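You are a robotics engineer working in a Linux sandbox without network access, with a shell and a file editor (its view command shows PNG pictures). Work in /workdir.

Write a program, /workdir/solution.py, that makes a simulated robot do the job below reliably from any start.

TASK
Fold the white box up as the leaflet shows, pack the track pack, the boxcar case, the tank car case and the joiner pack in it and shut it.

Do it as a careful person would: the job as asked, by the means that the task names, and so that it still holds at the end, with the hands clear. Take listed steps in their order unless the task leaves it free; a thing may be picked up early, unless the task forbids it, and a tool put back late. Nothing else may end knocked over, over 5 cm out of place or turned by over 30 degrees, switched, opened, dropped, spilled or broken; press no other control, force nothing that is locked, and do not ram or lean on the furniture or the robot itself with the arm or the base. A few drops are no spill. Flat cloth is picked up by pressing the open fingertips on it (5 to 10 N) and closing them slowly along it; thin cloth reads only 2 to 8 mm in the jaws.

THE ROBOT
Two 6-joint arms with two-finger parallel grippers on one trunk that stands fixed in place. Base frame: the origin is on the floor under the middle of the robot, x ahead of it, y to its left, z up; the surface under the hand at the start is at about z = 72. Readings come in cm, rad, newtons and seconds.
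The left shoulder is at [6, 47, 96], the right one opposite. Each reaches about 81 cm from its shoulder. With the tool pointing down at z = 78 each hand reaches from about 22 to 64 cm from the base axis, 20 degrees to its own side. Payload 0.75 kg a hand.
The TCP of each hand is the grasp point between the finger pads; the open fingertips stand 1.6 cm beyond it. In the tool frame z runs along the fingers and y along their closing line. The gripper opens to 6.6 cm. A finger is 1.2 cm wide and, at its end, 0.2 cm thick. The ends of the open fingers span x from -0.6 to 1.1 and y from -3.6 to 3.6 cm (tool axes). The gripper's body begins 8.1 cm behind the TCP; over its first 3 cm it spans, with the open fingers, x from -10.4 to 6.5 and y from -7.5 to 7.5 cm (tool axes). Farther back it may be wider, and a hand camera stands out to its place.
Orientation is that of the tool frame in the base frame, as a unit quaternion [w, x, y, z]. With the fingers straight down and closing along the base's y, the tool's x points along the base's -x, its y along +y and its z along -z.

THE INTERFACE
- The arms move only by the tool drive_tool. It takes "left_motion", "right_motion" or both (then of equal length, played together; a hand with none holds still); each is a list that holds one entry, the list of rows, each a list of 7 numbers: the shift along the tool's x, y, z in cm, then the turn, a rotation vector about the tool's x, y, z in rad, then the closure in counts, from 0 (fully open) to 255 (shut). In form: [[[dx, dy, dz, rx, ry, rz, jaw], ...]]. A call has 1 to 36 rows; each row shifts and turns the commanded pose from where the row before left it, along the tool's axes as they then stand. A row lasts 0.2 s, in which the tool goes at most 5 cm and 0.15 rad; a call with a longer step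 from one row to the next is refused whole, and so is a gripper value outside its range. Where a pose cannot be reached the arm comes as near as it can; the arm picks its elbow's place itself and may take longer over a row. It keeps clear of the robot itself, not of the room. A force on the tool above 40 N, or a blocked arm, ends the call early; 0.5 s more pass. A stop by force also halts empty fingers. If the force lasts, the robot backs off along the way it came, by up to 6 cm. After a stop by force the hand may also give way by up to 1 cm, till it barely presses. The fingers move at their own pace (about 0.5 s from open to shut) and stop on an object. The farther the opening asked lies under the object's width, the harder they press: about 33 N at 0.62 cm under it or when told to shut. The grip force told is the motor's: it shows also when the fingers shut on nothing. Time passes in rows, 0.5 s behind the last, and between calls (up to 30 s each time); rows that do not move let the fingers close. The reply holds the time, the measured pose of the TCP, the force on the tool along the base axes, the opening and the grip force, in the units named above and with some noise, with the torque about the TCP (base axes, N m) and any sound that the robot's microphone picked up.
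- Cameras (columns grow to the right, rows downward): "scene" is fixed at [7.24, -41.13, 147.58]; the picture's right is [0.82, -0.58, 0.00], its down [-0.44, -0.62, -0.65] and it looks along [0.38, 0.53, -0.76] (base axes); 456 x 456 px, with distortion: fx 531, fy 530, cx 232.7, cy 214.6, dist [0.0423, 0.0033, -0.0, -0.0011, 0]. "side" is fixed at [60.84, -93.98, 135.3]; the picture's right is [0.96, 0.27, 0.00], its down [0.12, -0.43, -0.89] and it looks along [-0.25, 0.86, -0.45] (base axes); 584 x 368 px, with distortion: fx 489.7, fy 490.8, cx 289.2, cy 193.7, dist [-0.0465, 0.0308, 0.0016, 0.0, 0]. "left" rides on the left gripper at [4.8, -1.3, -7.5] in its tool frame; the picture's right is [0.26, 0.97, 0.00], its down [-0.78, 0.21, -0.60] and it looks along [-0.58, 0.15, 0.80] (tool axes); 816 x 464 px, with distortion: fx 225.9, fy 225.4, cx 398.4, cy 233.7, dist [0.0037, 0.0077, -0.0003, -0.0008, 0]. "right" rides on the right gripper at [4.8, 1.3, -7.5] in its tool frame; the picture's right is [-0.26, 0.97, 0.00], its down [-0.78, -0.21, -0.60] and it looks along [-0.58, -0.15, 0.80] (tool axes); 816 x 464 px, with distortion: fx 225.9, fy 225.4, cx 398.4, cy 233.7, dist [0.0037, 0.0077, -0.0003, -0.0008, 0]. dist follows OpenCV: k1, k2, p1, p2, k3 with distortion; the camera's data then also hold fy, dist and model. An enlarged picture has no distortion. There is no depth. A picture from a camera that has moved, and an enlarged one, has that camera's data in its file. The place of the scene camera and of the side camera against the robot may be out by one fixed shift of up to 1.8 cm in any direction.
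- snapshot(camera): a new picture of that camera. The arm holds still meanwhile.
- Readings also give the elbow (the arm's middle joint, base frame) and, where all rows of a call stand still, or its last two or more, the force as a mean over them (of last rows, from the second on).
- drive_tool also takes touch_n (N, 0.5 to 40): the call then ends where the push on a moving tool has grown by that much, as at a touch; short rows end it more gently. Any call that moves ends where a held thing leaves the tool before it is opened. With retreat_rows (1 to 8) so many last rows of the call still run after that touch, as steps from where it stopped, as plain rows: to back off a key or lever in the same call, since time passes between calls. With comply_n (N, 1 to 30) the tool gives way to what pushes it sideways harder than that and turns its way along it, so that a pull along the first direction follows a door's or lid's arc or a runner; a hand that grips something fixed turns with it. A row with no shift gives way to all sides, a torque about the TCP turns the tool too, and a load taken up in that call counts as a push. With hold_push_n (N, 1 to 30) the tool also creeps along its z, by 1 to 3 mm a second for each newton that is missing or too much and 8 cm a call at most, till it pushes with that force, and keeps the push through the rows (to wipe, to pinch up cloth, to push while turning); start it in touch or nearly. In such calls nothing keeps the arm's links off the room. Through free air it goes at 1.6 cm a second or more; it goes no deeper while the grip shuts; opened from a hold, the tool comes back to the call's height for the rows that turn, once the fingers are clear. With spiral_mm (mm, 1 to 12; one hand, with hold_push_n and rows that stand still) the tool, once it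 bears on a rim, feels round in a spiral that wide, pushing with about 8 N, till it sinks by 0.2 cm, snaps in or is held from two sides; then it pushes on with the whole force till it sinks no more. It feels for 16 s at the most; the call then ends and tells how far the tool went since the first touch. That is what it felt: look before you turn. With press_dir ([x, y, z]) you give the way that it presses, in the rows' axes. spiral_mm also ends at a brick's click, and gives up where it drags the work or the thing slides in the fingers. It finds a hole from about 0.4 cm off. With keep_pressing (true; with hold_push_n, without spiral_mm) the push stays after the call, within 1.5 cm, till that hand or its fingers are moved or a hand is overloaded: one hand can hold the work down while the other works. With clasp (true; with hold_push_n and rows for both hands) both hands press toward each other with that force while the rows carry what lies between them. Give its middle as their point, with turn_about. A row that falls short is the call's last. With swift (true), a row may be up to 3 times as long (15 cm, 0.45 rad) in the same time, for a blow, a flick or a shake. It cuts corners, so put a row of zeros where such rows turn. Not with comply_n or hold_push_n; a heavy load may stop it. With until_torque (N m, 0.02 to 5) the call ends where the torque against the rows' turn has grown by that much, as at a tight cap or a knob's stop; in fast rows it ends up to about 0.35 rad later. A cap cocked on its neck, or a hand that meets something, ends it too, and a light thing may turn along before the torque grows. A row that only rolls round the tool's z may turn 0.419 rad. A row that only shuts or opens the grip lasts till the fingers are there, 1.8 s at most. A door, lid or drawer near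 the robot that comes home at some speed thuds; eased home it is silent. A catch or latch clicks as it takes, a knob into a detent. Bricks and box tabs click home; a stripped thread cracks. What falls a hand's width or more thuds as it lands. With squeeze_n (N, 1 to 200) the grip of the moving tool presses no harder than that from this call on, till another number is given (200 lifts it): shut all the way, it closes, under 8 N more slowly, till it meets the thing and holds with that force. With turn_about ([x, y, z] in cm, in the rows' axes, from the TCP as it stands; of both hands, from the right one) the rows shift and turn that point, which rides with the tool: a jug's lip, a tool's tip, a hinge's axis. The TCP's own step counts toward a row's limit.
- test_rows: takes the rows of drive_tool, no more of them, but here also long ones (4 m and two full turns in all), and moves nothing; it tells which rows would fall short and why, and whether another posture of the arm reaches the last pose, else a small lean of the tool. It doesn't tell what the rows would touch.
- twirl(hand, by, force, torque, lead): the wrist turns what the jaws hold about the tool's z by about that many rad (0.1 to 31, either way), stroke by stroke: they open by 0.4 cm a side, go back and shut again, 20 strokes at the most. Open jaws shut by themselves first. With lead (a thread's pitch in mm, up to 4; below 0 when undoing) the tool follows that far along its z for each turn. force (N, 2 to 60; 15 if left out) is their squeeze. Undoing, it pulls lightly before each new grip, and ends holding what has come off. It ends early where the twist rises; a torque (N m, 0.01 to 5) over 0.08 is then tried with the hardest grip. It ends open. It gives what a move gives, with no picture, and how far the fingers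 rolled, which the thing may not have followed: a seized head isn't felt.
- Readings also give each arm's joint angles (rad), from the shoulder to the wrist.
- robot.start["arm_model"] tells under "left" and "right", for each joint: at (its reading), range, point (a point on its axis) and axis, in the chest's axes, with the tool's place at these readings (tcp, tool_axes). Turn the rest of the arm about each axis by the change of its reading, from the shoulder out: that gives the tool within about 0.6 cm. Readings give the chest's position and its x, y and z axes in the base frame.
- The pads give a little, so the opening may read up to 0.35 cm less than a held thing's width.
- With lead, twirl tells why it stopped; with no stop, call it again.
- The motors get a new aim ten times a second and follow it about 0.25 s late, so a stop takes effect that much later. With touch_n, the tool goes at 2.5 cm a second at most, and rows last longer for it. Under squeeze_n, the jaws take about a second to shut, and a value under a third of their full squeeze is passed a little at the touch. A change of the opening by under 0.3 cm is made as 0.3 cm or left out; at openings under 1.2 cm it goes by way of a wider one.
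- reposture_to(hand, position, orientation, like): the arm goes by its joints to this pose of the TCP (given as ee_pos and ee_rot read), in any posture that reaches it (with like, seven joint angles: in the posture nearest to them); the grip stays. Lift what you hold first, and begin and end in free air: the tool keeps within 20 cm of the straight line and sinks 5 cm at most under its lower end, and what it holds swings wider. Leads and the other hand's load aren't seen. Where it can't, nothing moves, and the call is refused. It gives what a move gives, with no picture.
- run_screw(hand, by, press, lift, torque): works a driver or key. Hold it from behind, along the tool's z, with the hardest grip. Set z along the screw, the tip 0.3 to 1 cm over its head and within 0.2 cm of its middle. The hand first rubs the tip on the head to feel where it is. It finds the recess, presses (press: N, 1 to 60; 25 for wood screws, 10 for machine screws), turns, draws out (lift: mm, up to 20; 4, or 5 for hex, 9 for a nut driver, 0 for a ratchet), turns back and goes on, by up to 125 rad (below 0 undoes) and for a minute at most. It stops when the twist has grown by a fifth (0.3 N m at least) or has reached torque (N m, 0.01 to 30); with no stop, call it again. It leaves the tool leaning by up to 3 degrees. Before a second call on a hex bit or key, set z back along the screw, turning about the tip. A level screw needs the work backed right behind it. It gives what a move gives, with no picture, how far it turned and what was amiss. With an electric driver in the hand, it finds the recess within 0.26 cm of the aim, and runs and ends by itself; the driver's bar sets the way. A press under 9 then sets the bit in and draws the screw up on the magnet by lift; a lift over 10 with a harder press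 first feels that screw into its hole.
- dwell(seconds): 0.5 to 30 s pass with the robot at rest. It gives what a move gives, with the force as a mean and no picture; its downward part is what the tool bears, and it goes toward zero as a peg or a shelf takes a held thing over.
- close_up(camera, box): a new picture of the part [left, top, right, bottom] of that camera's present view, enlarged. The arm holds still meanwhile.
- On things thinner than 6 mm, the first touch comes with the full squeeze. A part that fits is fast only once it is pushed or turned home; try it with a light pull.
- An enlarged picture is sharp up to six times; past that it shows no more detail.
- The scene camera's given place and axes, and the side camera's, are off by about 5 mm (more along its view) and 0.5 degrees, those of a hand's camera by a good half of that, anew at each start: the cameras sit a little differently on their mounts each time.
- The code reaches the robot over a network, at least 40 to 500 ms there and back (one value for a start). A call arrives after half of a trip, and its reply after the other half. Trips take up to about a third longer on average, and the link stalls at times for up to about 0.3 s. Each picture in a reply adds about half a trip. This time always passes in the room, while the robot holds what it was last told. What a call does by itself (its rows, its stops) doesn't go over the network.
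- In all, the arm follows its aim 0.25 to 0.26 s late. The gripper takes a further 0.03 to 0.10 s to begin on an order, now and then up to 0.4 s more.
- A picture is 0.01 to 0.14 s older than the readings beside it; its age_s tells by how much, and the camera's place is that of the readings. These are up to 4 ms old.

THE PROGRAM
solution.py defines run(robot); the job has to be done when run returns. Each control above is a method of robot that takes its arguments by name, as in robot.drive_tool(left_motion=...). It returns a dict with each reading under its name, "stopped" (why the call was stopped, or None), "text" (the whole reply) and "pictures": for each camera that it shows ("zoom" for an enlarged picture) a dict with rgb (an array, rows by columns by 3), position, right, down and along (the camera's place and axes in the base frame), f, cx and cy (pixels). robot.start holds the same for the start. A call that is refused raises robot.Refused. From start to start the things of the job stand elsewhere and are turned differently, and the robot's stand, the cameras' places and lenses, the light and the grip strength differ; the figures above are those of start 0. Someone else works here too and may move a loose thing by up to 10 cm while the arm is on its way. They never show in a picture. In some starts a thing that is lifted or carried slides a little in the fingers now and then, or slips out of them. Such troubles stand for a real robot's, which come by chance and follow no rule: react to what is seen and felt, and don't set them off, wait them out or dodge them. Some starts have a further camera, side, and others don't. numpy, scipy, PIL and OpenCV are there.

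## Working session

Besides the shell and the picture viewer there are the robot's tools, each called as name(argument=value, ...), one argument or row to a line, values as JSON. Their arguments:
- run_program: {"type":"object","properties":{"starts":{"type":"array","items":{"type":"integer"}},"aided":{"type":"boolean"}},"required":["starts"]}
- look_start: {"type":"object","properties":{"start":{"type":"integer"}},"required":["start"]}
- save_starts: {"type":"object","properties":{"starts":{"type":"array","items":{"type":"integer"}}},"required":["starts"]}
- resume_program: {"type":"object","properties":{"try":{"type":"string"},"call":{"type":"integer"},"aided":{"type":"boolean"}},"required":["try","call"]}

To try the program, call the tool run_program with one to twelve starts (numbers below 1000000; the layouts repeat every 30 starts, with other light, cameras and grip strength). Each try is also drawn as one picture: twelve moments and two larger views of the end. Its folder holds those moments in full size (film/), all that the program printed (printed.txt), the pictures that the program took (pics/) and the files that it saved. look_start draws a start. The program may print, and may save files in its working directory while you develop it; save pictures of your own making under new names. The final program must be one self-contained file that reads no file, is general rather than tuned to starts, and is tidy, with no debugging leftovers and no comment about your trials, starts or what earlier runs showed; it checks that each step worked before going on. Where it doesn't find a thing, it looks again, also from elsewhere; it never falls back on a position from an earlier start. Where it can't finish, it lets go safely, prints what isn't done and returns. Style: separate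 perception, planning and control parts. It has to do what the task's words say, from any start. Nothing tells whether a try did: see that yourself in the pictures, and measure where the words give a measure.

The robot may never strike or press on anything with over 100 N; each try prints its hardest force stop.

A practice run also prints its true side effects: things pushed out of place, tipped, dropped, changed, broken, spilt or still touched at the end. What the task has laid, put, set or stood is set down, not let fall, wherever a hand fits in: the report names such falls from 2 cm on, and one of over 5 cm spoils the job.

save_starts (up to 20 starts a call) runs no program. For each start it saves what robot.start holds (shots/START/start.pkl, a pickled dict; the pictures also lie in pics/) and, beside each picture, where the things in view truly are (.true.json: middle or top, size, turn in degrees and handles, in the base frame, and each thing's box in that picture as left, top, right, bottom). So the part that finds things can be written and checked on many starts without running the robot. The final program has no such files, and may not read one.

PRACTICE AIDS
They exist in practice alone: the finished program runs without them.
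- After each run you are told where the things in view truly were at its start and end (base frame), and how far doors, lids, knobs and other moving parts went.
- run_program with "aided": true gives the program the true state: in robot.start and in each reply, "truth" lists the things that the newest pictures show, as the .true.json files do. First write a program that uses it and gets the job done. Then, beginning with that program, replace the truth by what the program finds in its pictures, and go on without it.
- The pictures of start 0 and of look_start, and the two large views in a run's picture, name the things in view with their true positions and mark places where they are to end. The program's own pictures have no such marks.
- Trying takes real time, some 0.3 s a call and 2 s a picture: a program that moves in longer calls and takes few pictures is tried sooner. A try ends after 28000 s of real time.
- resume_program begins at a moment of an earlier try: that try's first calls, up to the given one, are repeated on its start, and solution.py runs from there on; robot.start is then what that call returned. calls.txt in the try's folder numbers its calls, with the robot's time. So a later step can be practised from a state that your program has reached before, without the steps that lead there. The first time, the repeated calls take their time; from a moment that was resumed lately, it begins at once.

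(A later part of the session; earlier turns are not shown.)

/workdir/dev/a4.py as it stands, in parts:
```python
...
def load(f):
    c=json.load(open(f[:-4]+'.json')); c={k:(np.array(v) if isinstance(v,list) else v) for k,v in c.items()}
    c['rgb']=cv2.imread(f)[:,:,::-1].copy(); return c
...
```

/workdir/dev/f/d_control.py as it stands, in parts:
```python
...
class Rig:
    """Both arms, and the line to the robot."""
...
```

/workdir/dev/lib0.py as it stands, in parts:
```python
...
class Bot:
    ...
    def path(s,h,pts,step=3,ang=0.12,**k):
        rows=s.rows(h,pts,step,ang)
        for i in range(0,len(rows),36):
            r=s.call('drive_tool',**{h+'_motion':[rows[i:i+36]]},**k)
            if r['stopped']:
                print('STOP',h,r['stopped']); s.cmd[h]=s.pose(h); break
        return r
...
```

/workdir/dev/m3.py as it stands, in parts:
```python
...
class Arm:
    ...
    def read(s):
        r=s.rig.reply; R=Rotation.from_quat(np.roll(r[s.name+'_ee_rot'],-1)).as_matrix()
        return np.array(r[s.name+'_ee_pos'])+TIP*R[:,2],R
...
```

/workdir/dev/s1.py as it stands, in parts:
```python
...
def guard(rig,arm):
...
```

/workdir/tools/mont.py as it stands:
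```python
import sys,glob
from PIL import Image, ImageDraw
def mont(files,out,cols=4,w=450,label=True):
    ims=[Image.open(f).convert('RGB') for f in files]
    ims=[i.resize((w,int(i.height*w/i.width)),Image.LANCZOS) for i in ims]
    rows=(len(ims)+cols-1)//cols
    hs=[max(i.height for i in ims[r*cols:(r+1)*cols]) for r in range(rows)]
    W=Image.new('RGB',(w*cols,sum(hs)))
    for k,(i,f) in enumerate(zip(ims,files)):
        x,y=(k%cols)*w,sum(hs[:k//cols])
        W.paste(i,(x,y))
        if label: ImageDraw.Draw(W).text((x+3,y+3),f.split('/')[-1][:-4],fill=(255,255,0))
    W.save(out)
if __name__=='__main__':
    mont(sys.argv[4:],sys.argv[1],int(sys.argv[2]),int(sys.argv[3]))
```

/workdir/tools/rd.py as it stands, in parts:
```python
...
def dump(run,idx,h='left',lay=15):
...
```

View /workdir/pics/t.png

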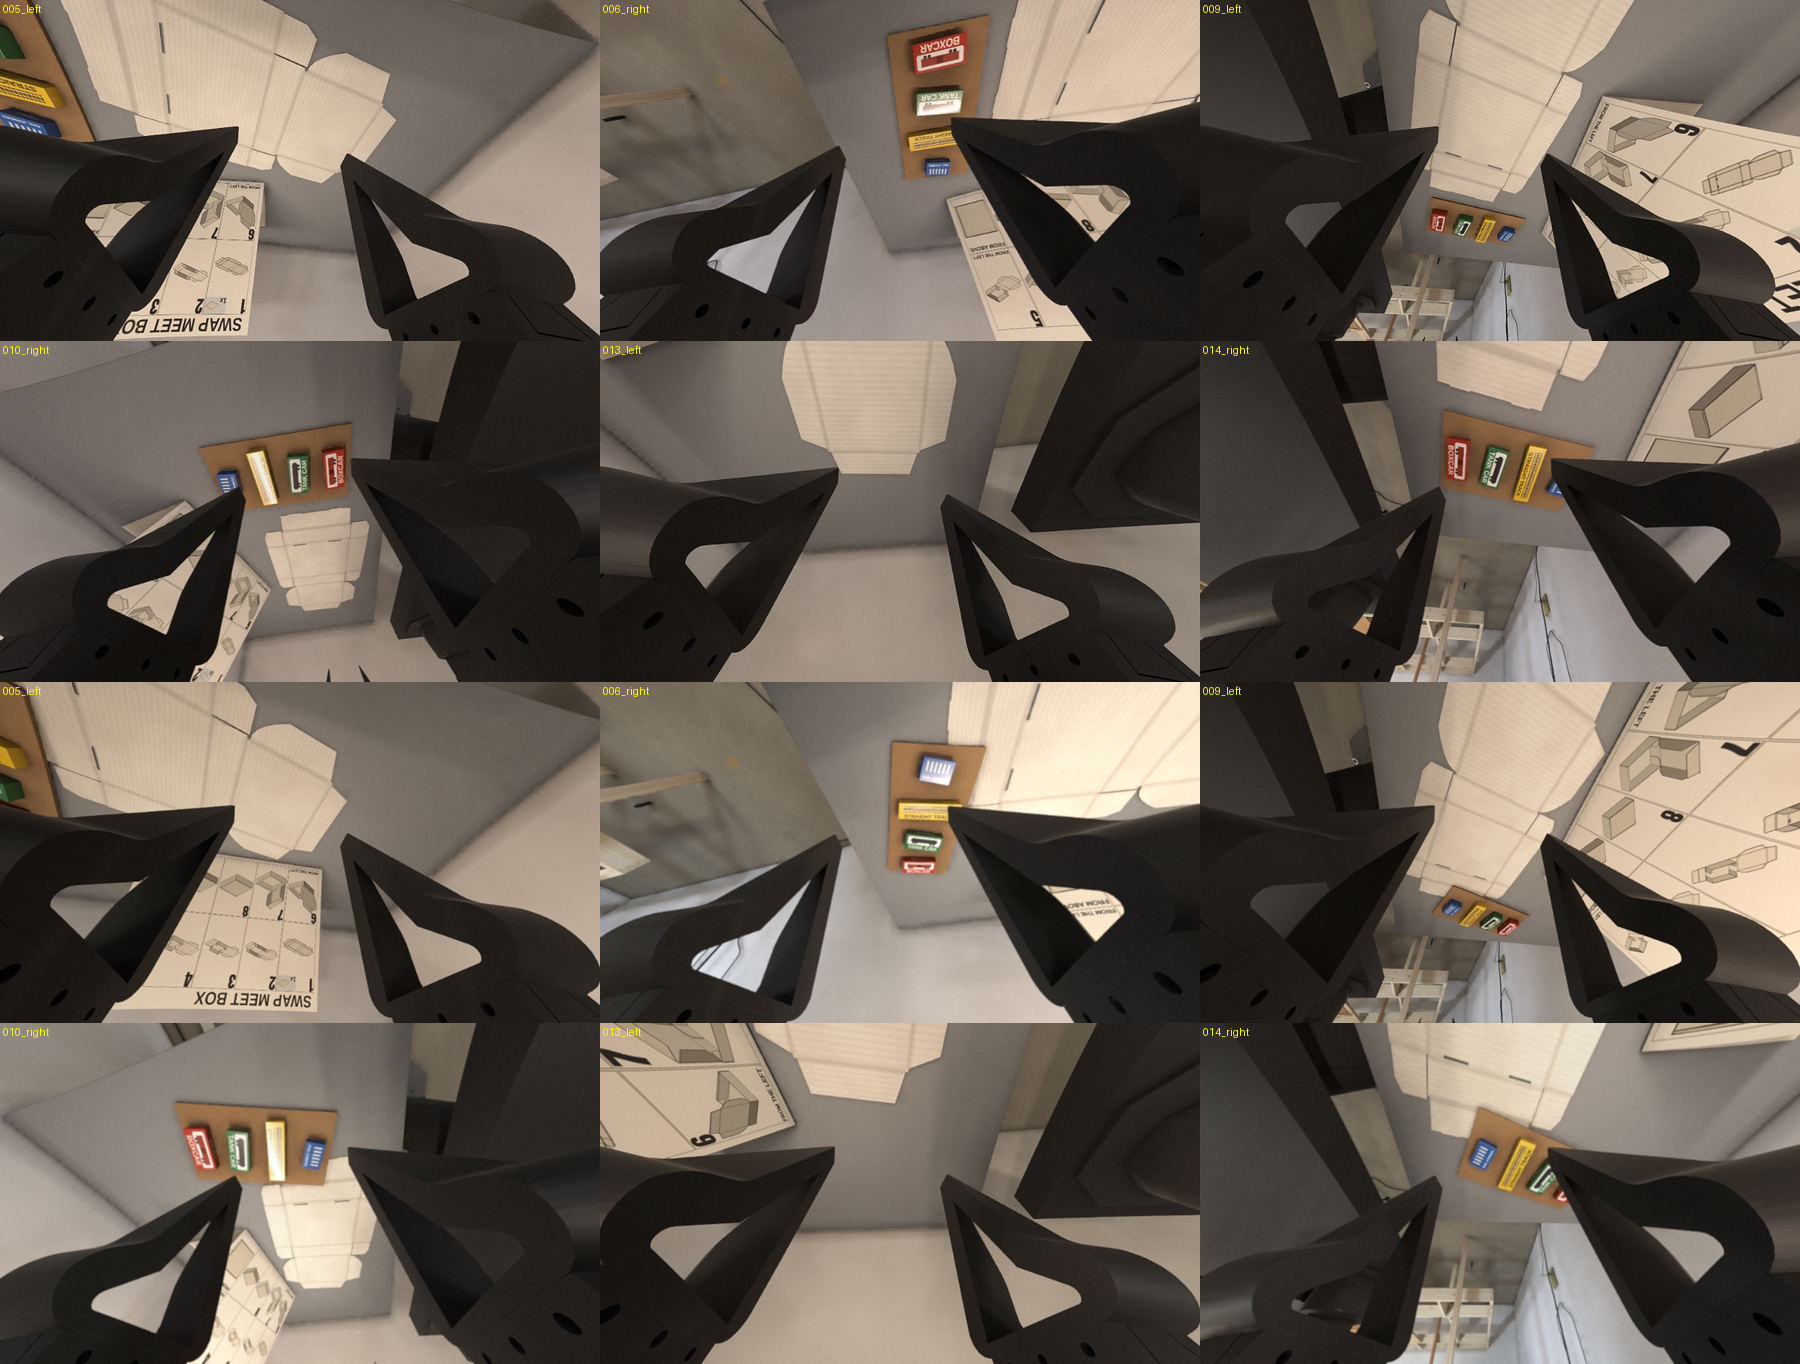

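```bash
cd /workdir; f=$(ls runs/061_start11/pics/*.png | tail -16); python3 tools/mont.py pics/t.png 4 450 $f; python3 - <<'E'
import pickle,re,numpy as np
d=pickle.load(open('runs/061_start0/log.pkl','rb'))
G=d['guard']
np.set_printoptions(precision=2,suppress=True,linewidth=200)
rows=[]
for p,R,t in G:
    m=re.search(r"meet the robot's body; short by ([\d.]+) cm and ([\d.]+)",t)
    if m and 'row 3' in t and 'row 2' not in t and 'row 1' not in t: rows.append((p+[float(m[1]),0,0],R,float(m[2])))
print(len(rows)); pickle.dump(rows,open('/tmp/guard.pkl','wb'))
for p,R,r in rows[:40]: print(p,'z',R[:,2],'x',R[:,0],r)
E
```

```text
66
[20.4 15.   3.5] z [ 0.  0. -1.] x [-1.  0.  0.] 0.0
[23.5 15.   3.5] z [ 0.  0. -1.] x [-0.  1.  0.] 0.0
[20.2 15.   3.5] z [ 0.  0. -1.] x [1. 0. 0.] 0.0
[23.3 15.   3.5] z [ 0.  0. -1.] x [ 0. -1.  0.] 0.0
[23.7 15.   3.5] z [ 0.  0. -1.] x [-0.71 -0.71  0.  ] 0.0
[23.7 15.   3.5] z [ 0.  0. -1.] x [-0.71  0.71  0.  ] 0.0
[23.6 15.   3.5] z [ 0.  0. -1.] x [0.71 0.71 0.  ] 0.0
[24.8 15.   3.5] z [ 0.   -0.42 -0.91] x [-0.    0.91 -0.42] 0.0
[25.  15.   3.5] z [ 0.   -0.42 -0.91] x [ 0.   -0.91  0.42] 0.0
[20.5 15.   3.5] z [ 0.   -0.42 -0.91] x [-1. -0.  0.] 0.0
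[27.7 15.   3.5] z [ 0.42  0.   -0.91] x [-0.91  0.   -0.42] 0.0
[28.9 15.   3.5] z [ 0.42  0.   -0.91] x [-0.  1. -0.] 0.0
[26.6 15.   3.5] z [ 0.3   0.3  -0.91] x [-0.64 -0.64 -0.42] 0.0
[26.9 15.   3.5] z [ 0.3   0.3  -0.91] x [-0.71  0.71 -0.  ] 0.0
[30.5 15.   3.5] z [ 0.3   0.3  -0.91] x [0.64 0.64 0.42] 0.0
[25.  15.   3.5] z [ 0.    0.42 -0.91] x [-0.   -0.91 -0.42] 0.0
[23.8 15.   3.5] z [ 0.    0.42 -0.91] x [-1.  0. -0.] 0.0
[25.  15.   3.5] z [ 0.    0.42 -0.91] x [-0.    0.91  0.42] 0.0
[24.9 15.   3.5] z [ 0.   -0.71 -0.71] x [-0.    0.71 -0.71] 0.0
[24.9 15.   3.5] z [ 0.   -0.71 -0.71] x [ 0.   -0.71  0.71] 0.0
[24.2 15.   3.5] z [ 0.   -0.71 -0.71] x [-1. -0.  0.] 0.0
[30.7 15.   3.5] z [ 0.71  0.   -0.71] x [-0.71  0.   -0.71] 0.0
[30.7 15.   3.5] z [ 0.71  0.   -0.71] x [-0.  1. -0.] 0.0
[29.6 15.   3.5] z [ 0.5   0.5  -0.71] x [-0.5  -0.5  -0.71] 0.0
[28.4 15.   3.5] z [ 0.5   0.5  -0.71] x [-0.71  0.71 -0.  ] 0.0
[31.6 15.   3.5] z [ 0.5   0.5  -0.71] x [0.5  0.5  0.71] 0.0
[19.4 15.   7. ] z [ 0.  0. -1.] x [-1.  0.  0.] 0.0
[22.8 15.   7. ] z [ 0.  0. -1.] x [-0.  1.  0.] 0.0
[19.3 15.   7. ] z [ 0.  0. -1.] x [1. 0. 0.] 0.0
[22.6 15.   7. ] z [ 0.  0. -1.] x [ 0. -1.  0.] 0.0
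[22.6 15.   7. ] z [ 0.  0. -1.] x [-0.71 -0.71  0.  ] 0.0
[22.7 15.   7. ] z [ 0.  0. -1.] x [-0.71  0.71  0.  ] 0.0
[22.5 15.   7. ] z [ 0.  0. -1.] x [0.71 0.71 0.  ] 0.0
[23.2 15.   7. ] z [ 0.   -0.42 -0.91] x [-0.    0.91 -0.42] 0.0
[23.2 15.   7. ] z [ 0.   -0.42 -0.91] x [ 0.   -0.91  0.42] 0.0
[20.5 15.   7. ] z [ 0.   -0.42 -0.91] x [-1. -0.  0.] 0.0
[22.7 15.   7. ] z [ 0.42  0.   -0.91] x [-0.91  0.   -0.42] 0.0
[25.8 15.   7. ] z [ 0.42  0.   -0.91] x [-0.  1. -0.] 0.0
[25.4 15.   7. ] z [ 0.3   0.3  -0.91] x [-0.64 -0.64 -0.42] 0.0
[25.5 15.   7. ] z [ 0.3   0.3  -0.91] x [-0.71  0.71 -0.  ] 0.0
```

View /workdir/pics/t.png

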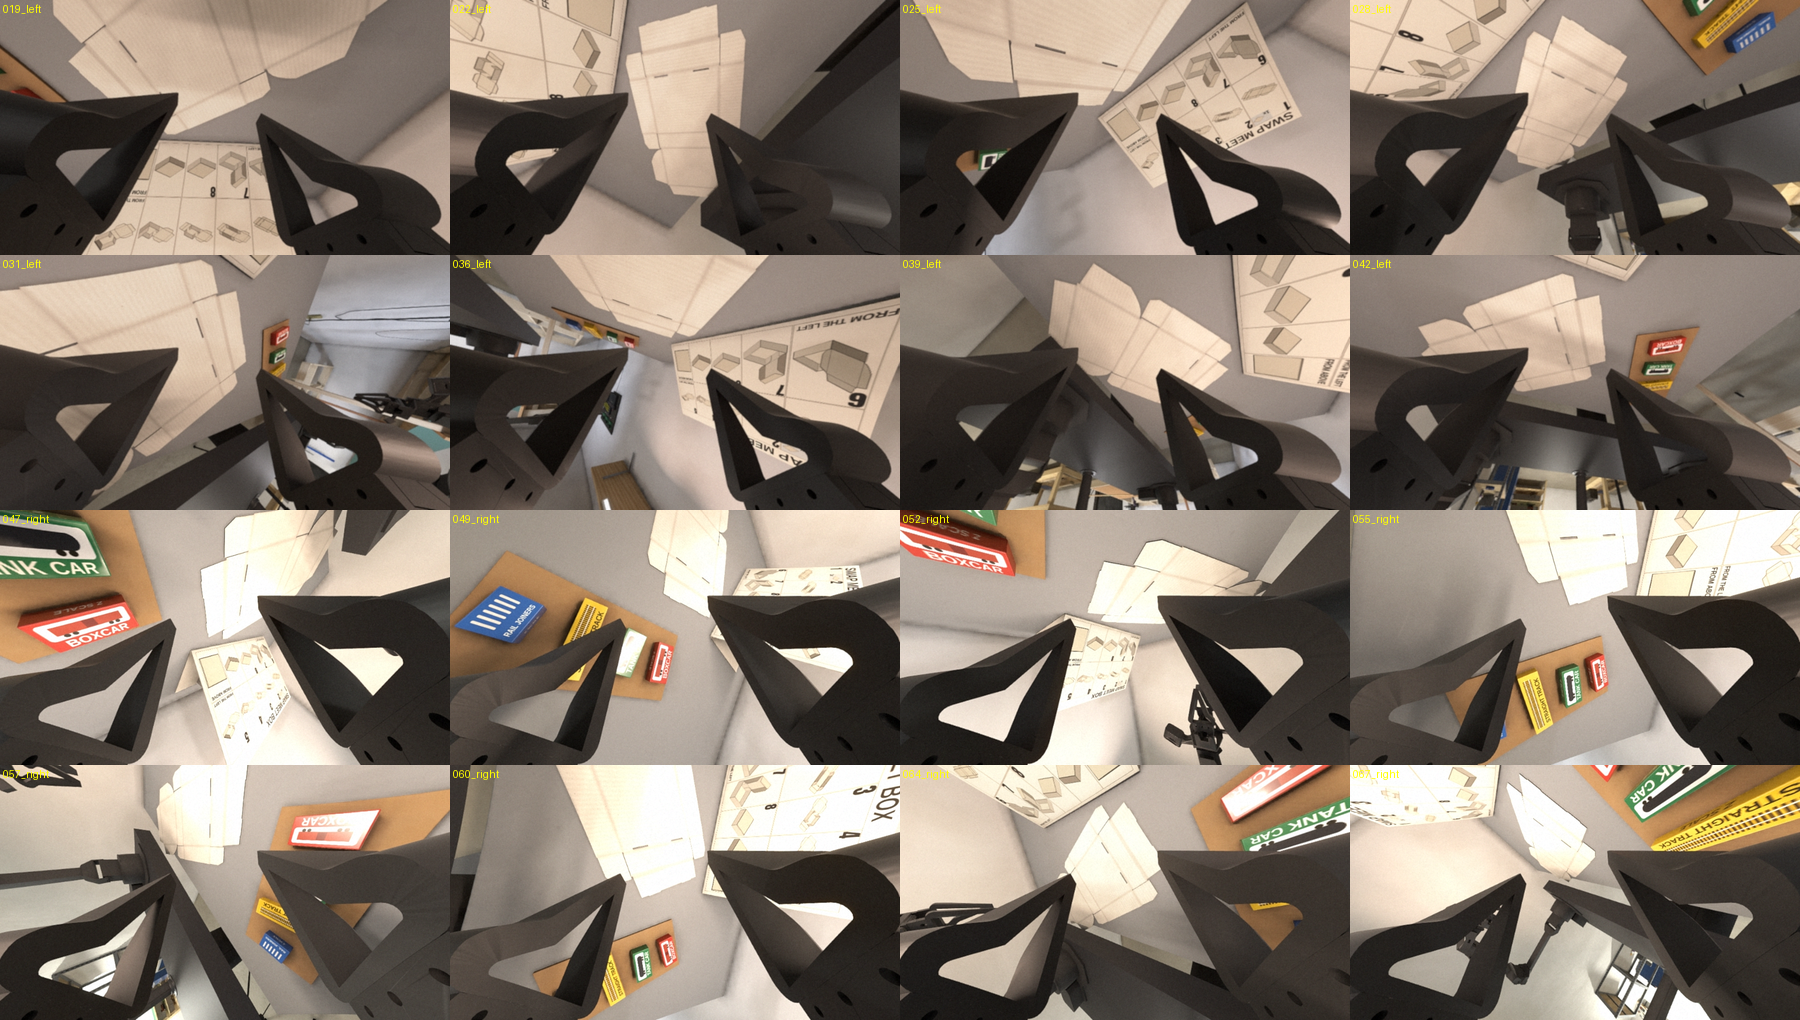

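```bash
cd /workdir; for r in 040 045 046 049 050 053 057 060; do echo $r $(ls runs/${r}_start15/pics/ | grep -E "(left|right).png" | tr '\n' ' '); done
```

```text
040 000_left.png 000_right.png
045 275_right.png 278_right.png 281_right.png 284_right.png 287_right.png
046 291_right.png
049
050
053
057
060 698_right.png 703_right.png 708_right.png 711_right.png 723_right.png 724_left.png
```

```bash
cd /workdir; python3 tools/mont.py pics/t.png 3 600 runs/045_start15/pics/275_right.png runs/046_start15/pics/291_right.png runs/060_start15/pics/{698_right,711_right,723_right,724_left}.png; ls runs/060_start15/film runs/050_start15/film; python3 tools/mont.py pics/t2.png 4 450 $(ls runs/045_start15/pics/*scene.png | sed -n '2p;14p') $(ls runs/050_start15/pics/*scene.png | tail -1) $(ls runs/060_start15/pics/*scene.png | head -1)
```

```text
runs/050_start15/film:
00_384s.png
01_527s.png
02_579s.png
03_603s.png
04_631s.png
05_685s.png
06_724s.png
07_751s.png
08_770s.png
09_784s.png
10_809s.png
11_810s.png

runs/060_start15/film:
00_956s.png
01_961s.png
02_983s.png
03_986s.png
04_991s.png
05_994s.png
06_1002s.png
07_1008s.png
08_1014s.png
09_1020s.png
10_1038s.png
11_1072s.png
```

View /workdir/pics/t.png

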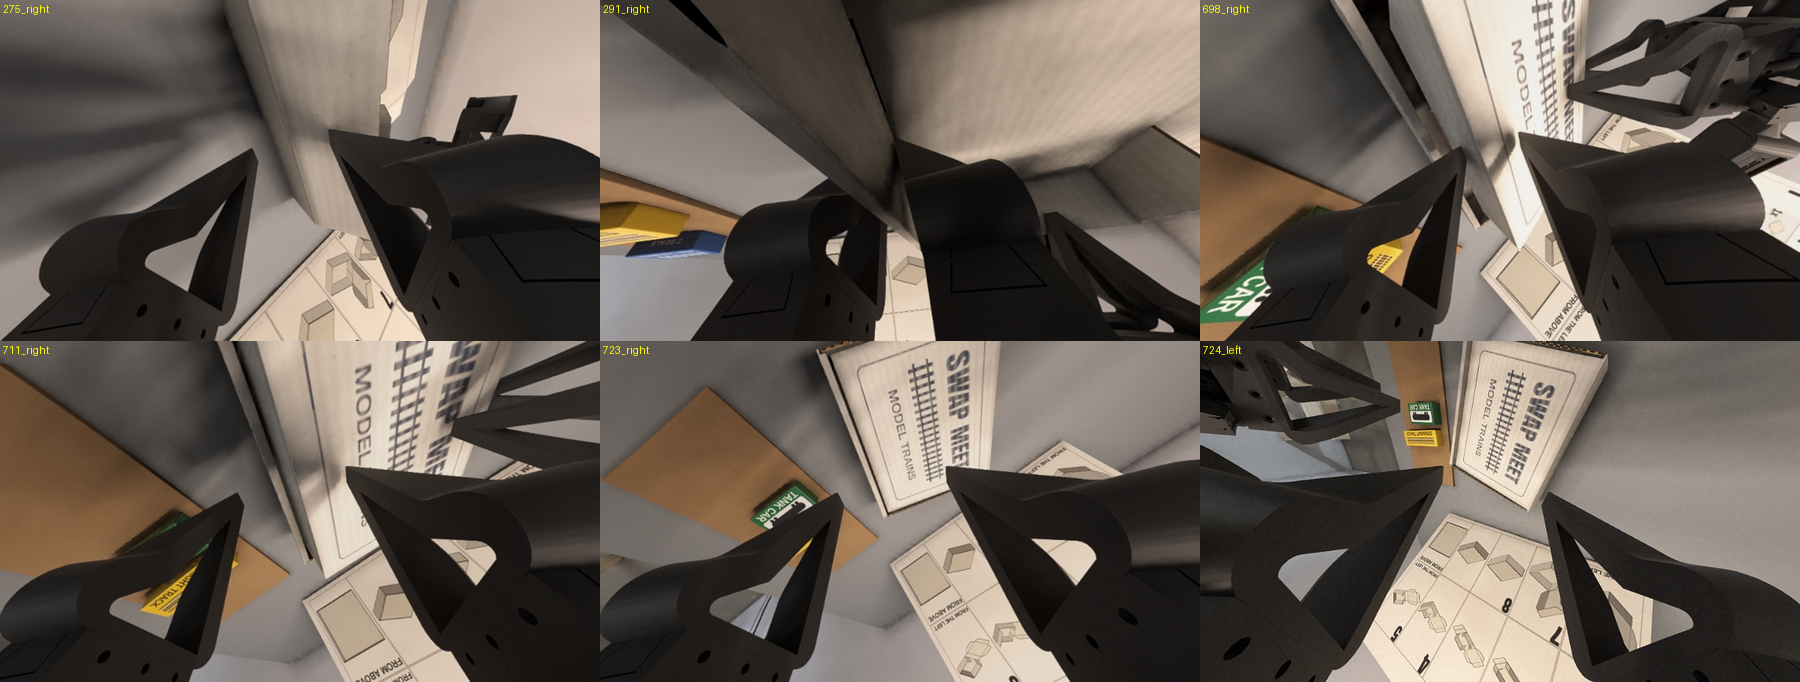

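View /workdir/pics/t2.png

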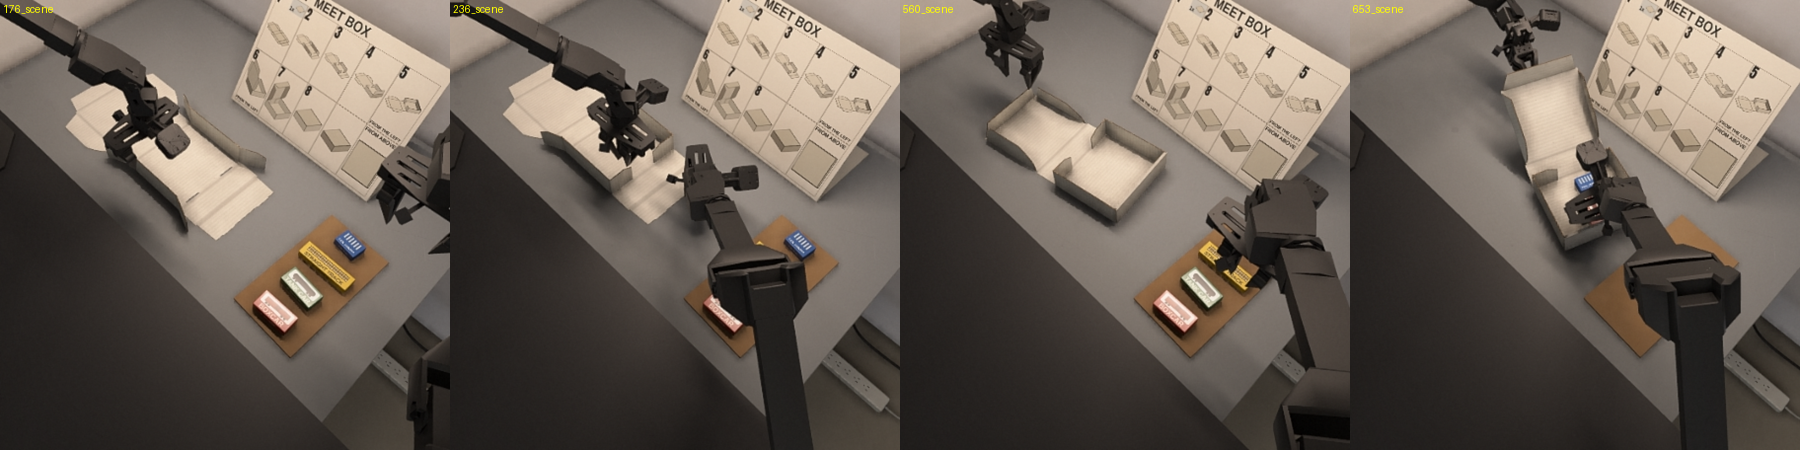

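```bash
cd /workdir; cat > tools/data.py <<'E'
"""offline access to logged runs"""
import pickle,glob,cv2,numpy as np,time
def library(extra=()):
    ns={}
    exec(compile('\n'.join(open(f).read() for f in sorted(glob.glob('/workdir/dev/f/[a-z]_*.py'))+list(extra)),'lib','exec'),ns); return ns
def load(run):
    d=pickle.load(open(f'/workdir/runs/{run}/log.pkl','rb')); return d
def picture(p): return {**p,'rgb':cv2.imdecode(p['png'],1)}
class Fake:
    Refused=Exception
    def __init__(s,start): s.start=start
def sheet(ims,out='/workdir/pics/t.png',cols=3,w=600):
    ims=[cv2.resize(i,(w,int(i.shape[0]*w/i.shape[1])),interpolation=cv2.INTER_AREA) for i in ims]; h=max(i.shape[0] for i in ims)
    W=np.zeros((h*((len(ims)+cols-1)//cols),w*cols,3),np.uint8)
    for k,i in enumerate(ims): W[k//cols*h:k//cols*h+i.shape[0],k%cols*w:(k%cols+1)*w]=i if i.ndim==3 else i[...,None]
    cv2.imwrite(out,W[...,::-1])
np.set_printoptions(precision=2,suppress=True,linewidth=200)
E
cat > dev/v1.py <<'E'
import sys; sys.path.insert(0,'/workdir/tools')
from data import *
L=library(); globals().update(L)
def proj(c,P,cam):
    d=(P-cam[0])@cam[1]; x,y=d[...,0]/d[...,2],d[...,1]/d[...,2]
    k1,k2,p1,p2,k3=c['dist']; r2=x*x+y*y; g=1+r2*(k1+r2*(k2+r2*k3))
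    return np.stack([c['cx']+c['f']*(x*g+2*p1*x*y+p2*(r2+2*x*x)),c['cy']+c['fy']*(y*g+p1*(r2+2*y*y)+2*p2*x*y)],-1)
F=np.array([(0.6,0,0),(-0.6,0,0),(0.6,0.2,0),(-0.6,0.2,0),(2.6,0,-7.2),(-2.6,0,-7.2),(2.3,2.6,-6.5),(-2.6,3.0,-7.2)])
ims=[]
for s in(0,11,24):
    d=load(f'061_start{s}'); rig=Rig(Fake(d['start']))
    for arm in rig.arms:
        ps=[picture(l['pics'][arm.name]) for l in d['log'] if arm.name in l['pics']]
        m=np.percentile([p['rgb'] for p in ps],70,axis=0).astype(np.uint8); print(arm.eye.mount[0],ps[0]['f'],ps[0]['cx'],ps[0]['cy'],m.shape,ps[0]['dist'])
        for sg in(1,-1):
            P=(F+[0,3.3,0])*[1,sg,1]; p=proj(ps[0],P,arm.eye.mount); cv2.polylines(m,[cv2.convexHull(p.astype(np.int32))],True,(255,0,0))
        ims.append(m)
sheet(ims,cols=2,w=700)
E
python3 dev/v1.py
```

```text
[ 4.88 -1.4  -8.97] 225.9 398.4 233.7 (464, 816, 3) [ 0.    0.01 -0.   -0.    0.  ]
[ 4.81  1.35 -8.98] 225.9 398.4 233.7 (464, 816, 3) [ 0.    0.01 -0.   -0.    0.  ]
[ 4.76 -1.36 -8.99] 225.9 398.4 233.7 (464, 816, 3) [ 0.    0.01 -0.   -0.    0.  ]
[ 4.87  1.32 -8.95] 225.9 398.4 233.7 (464, 816, 3) [ 0.    0.01 -0.   -0.    0.  ]
[ 4.87 -1.42 -8.98] 225.9 398.4 233.7 (464, 816, 3) [ 0.    0.01 -0.   -0.    0.  ]
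[ 4.78  1.33 -8.94] 225.9 398.4 233.7 (464, 816, 3) [ 0.    0.01 -0.   -0.    0.  ]
```

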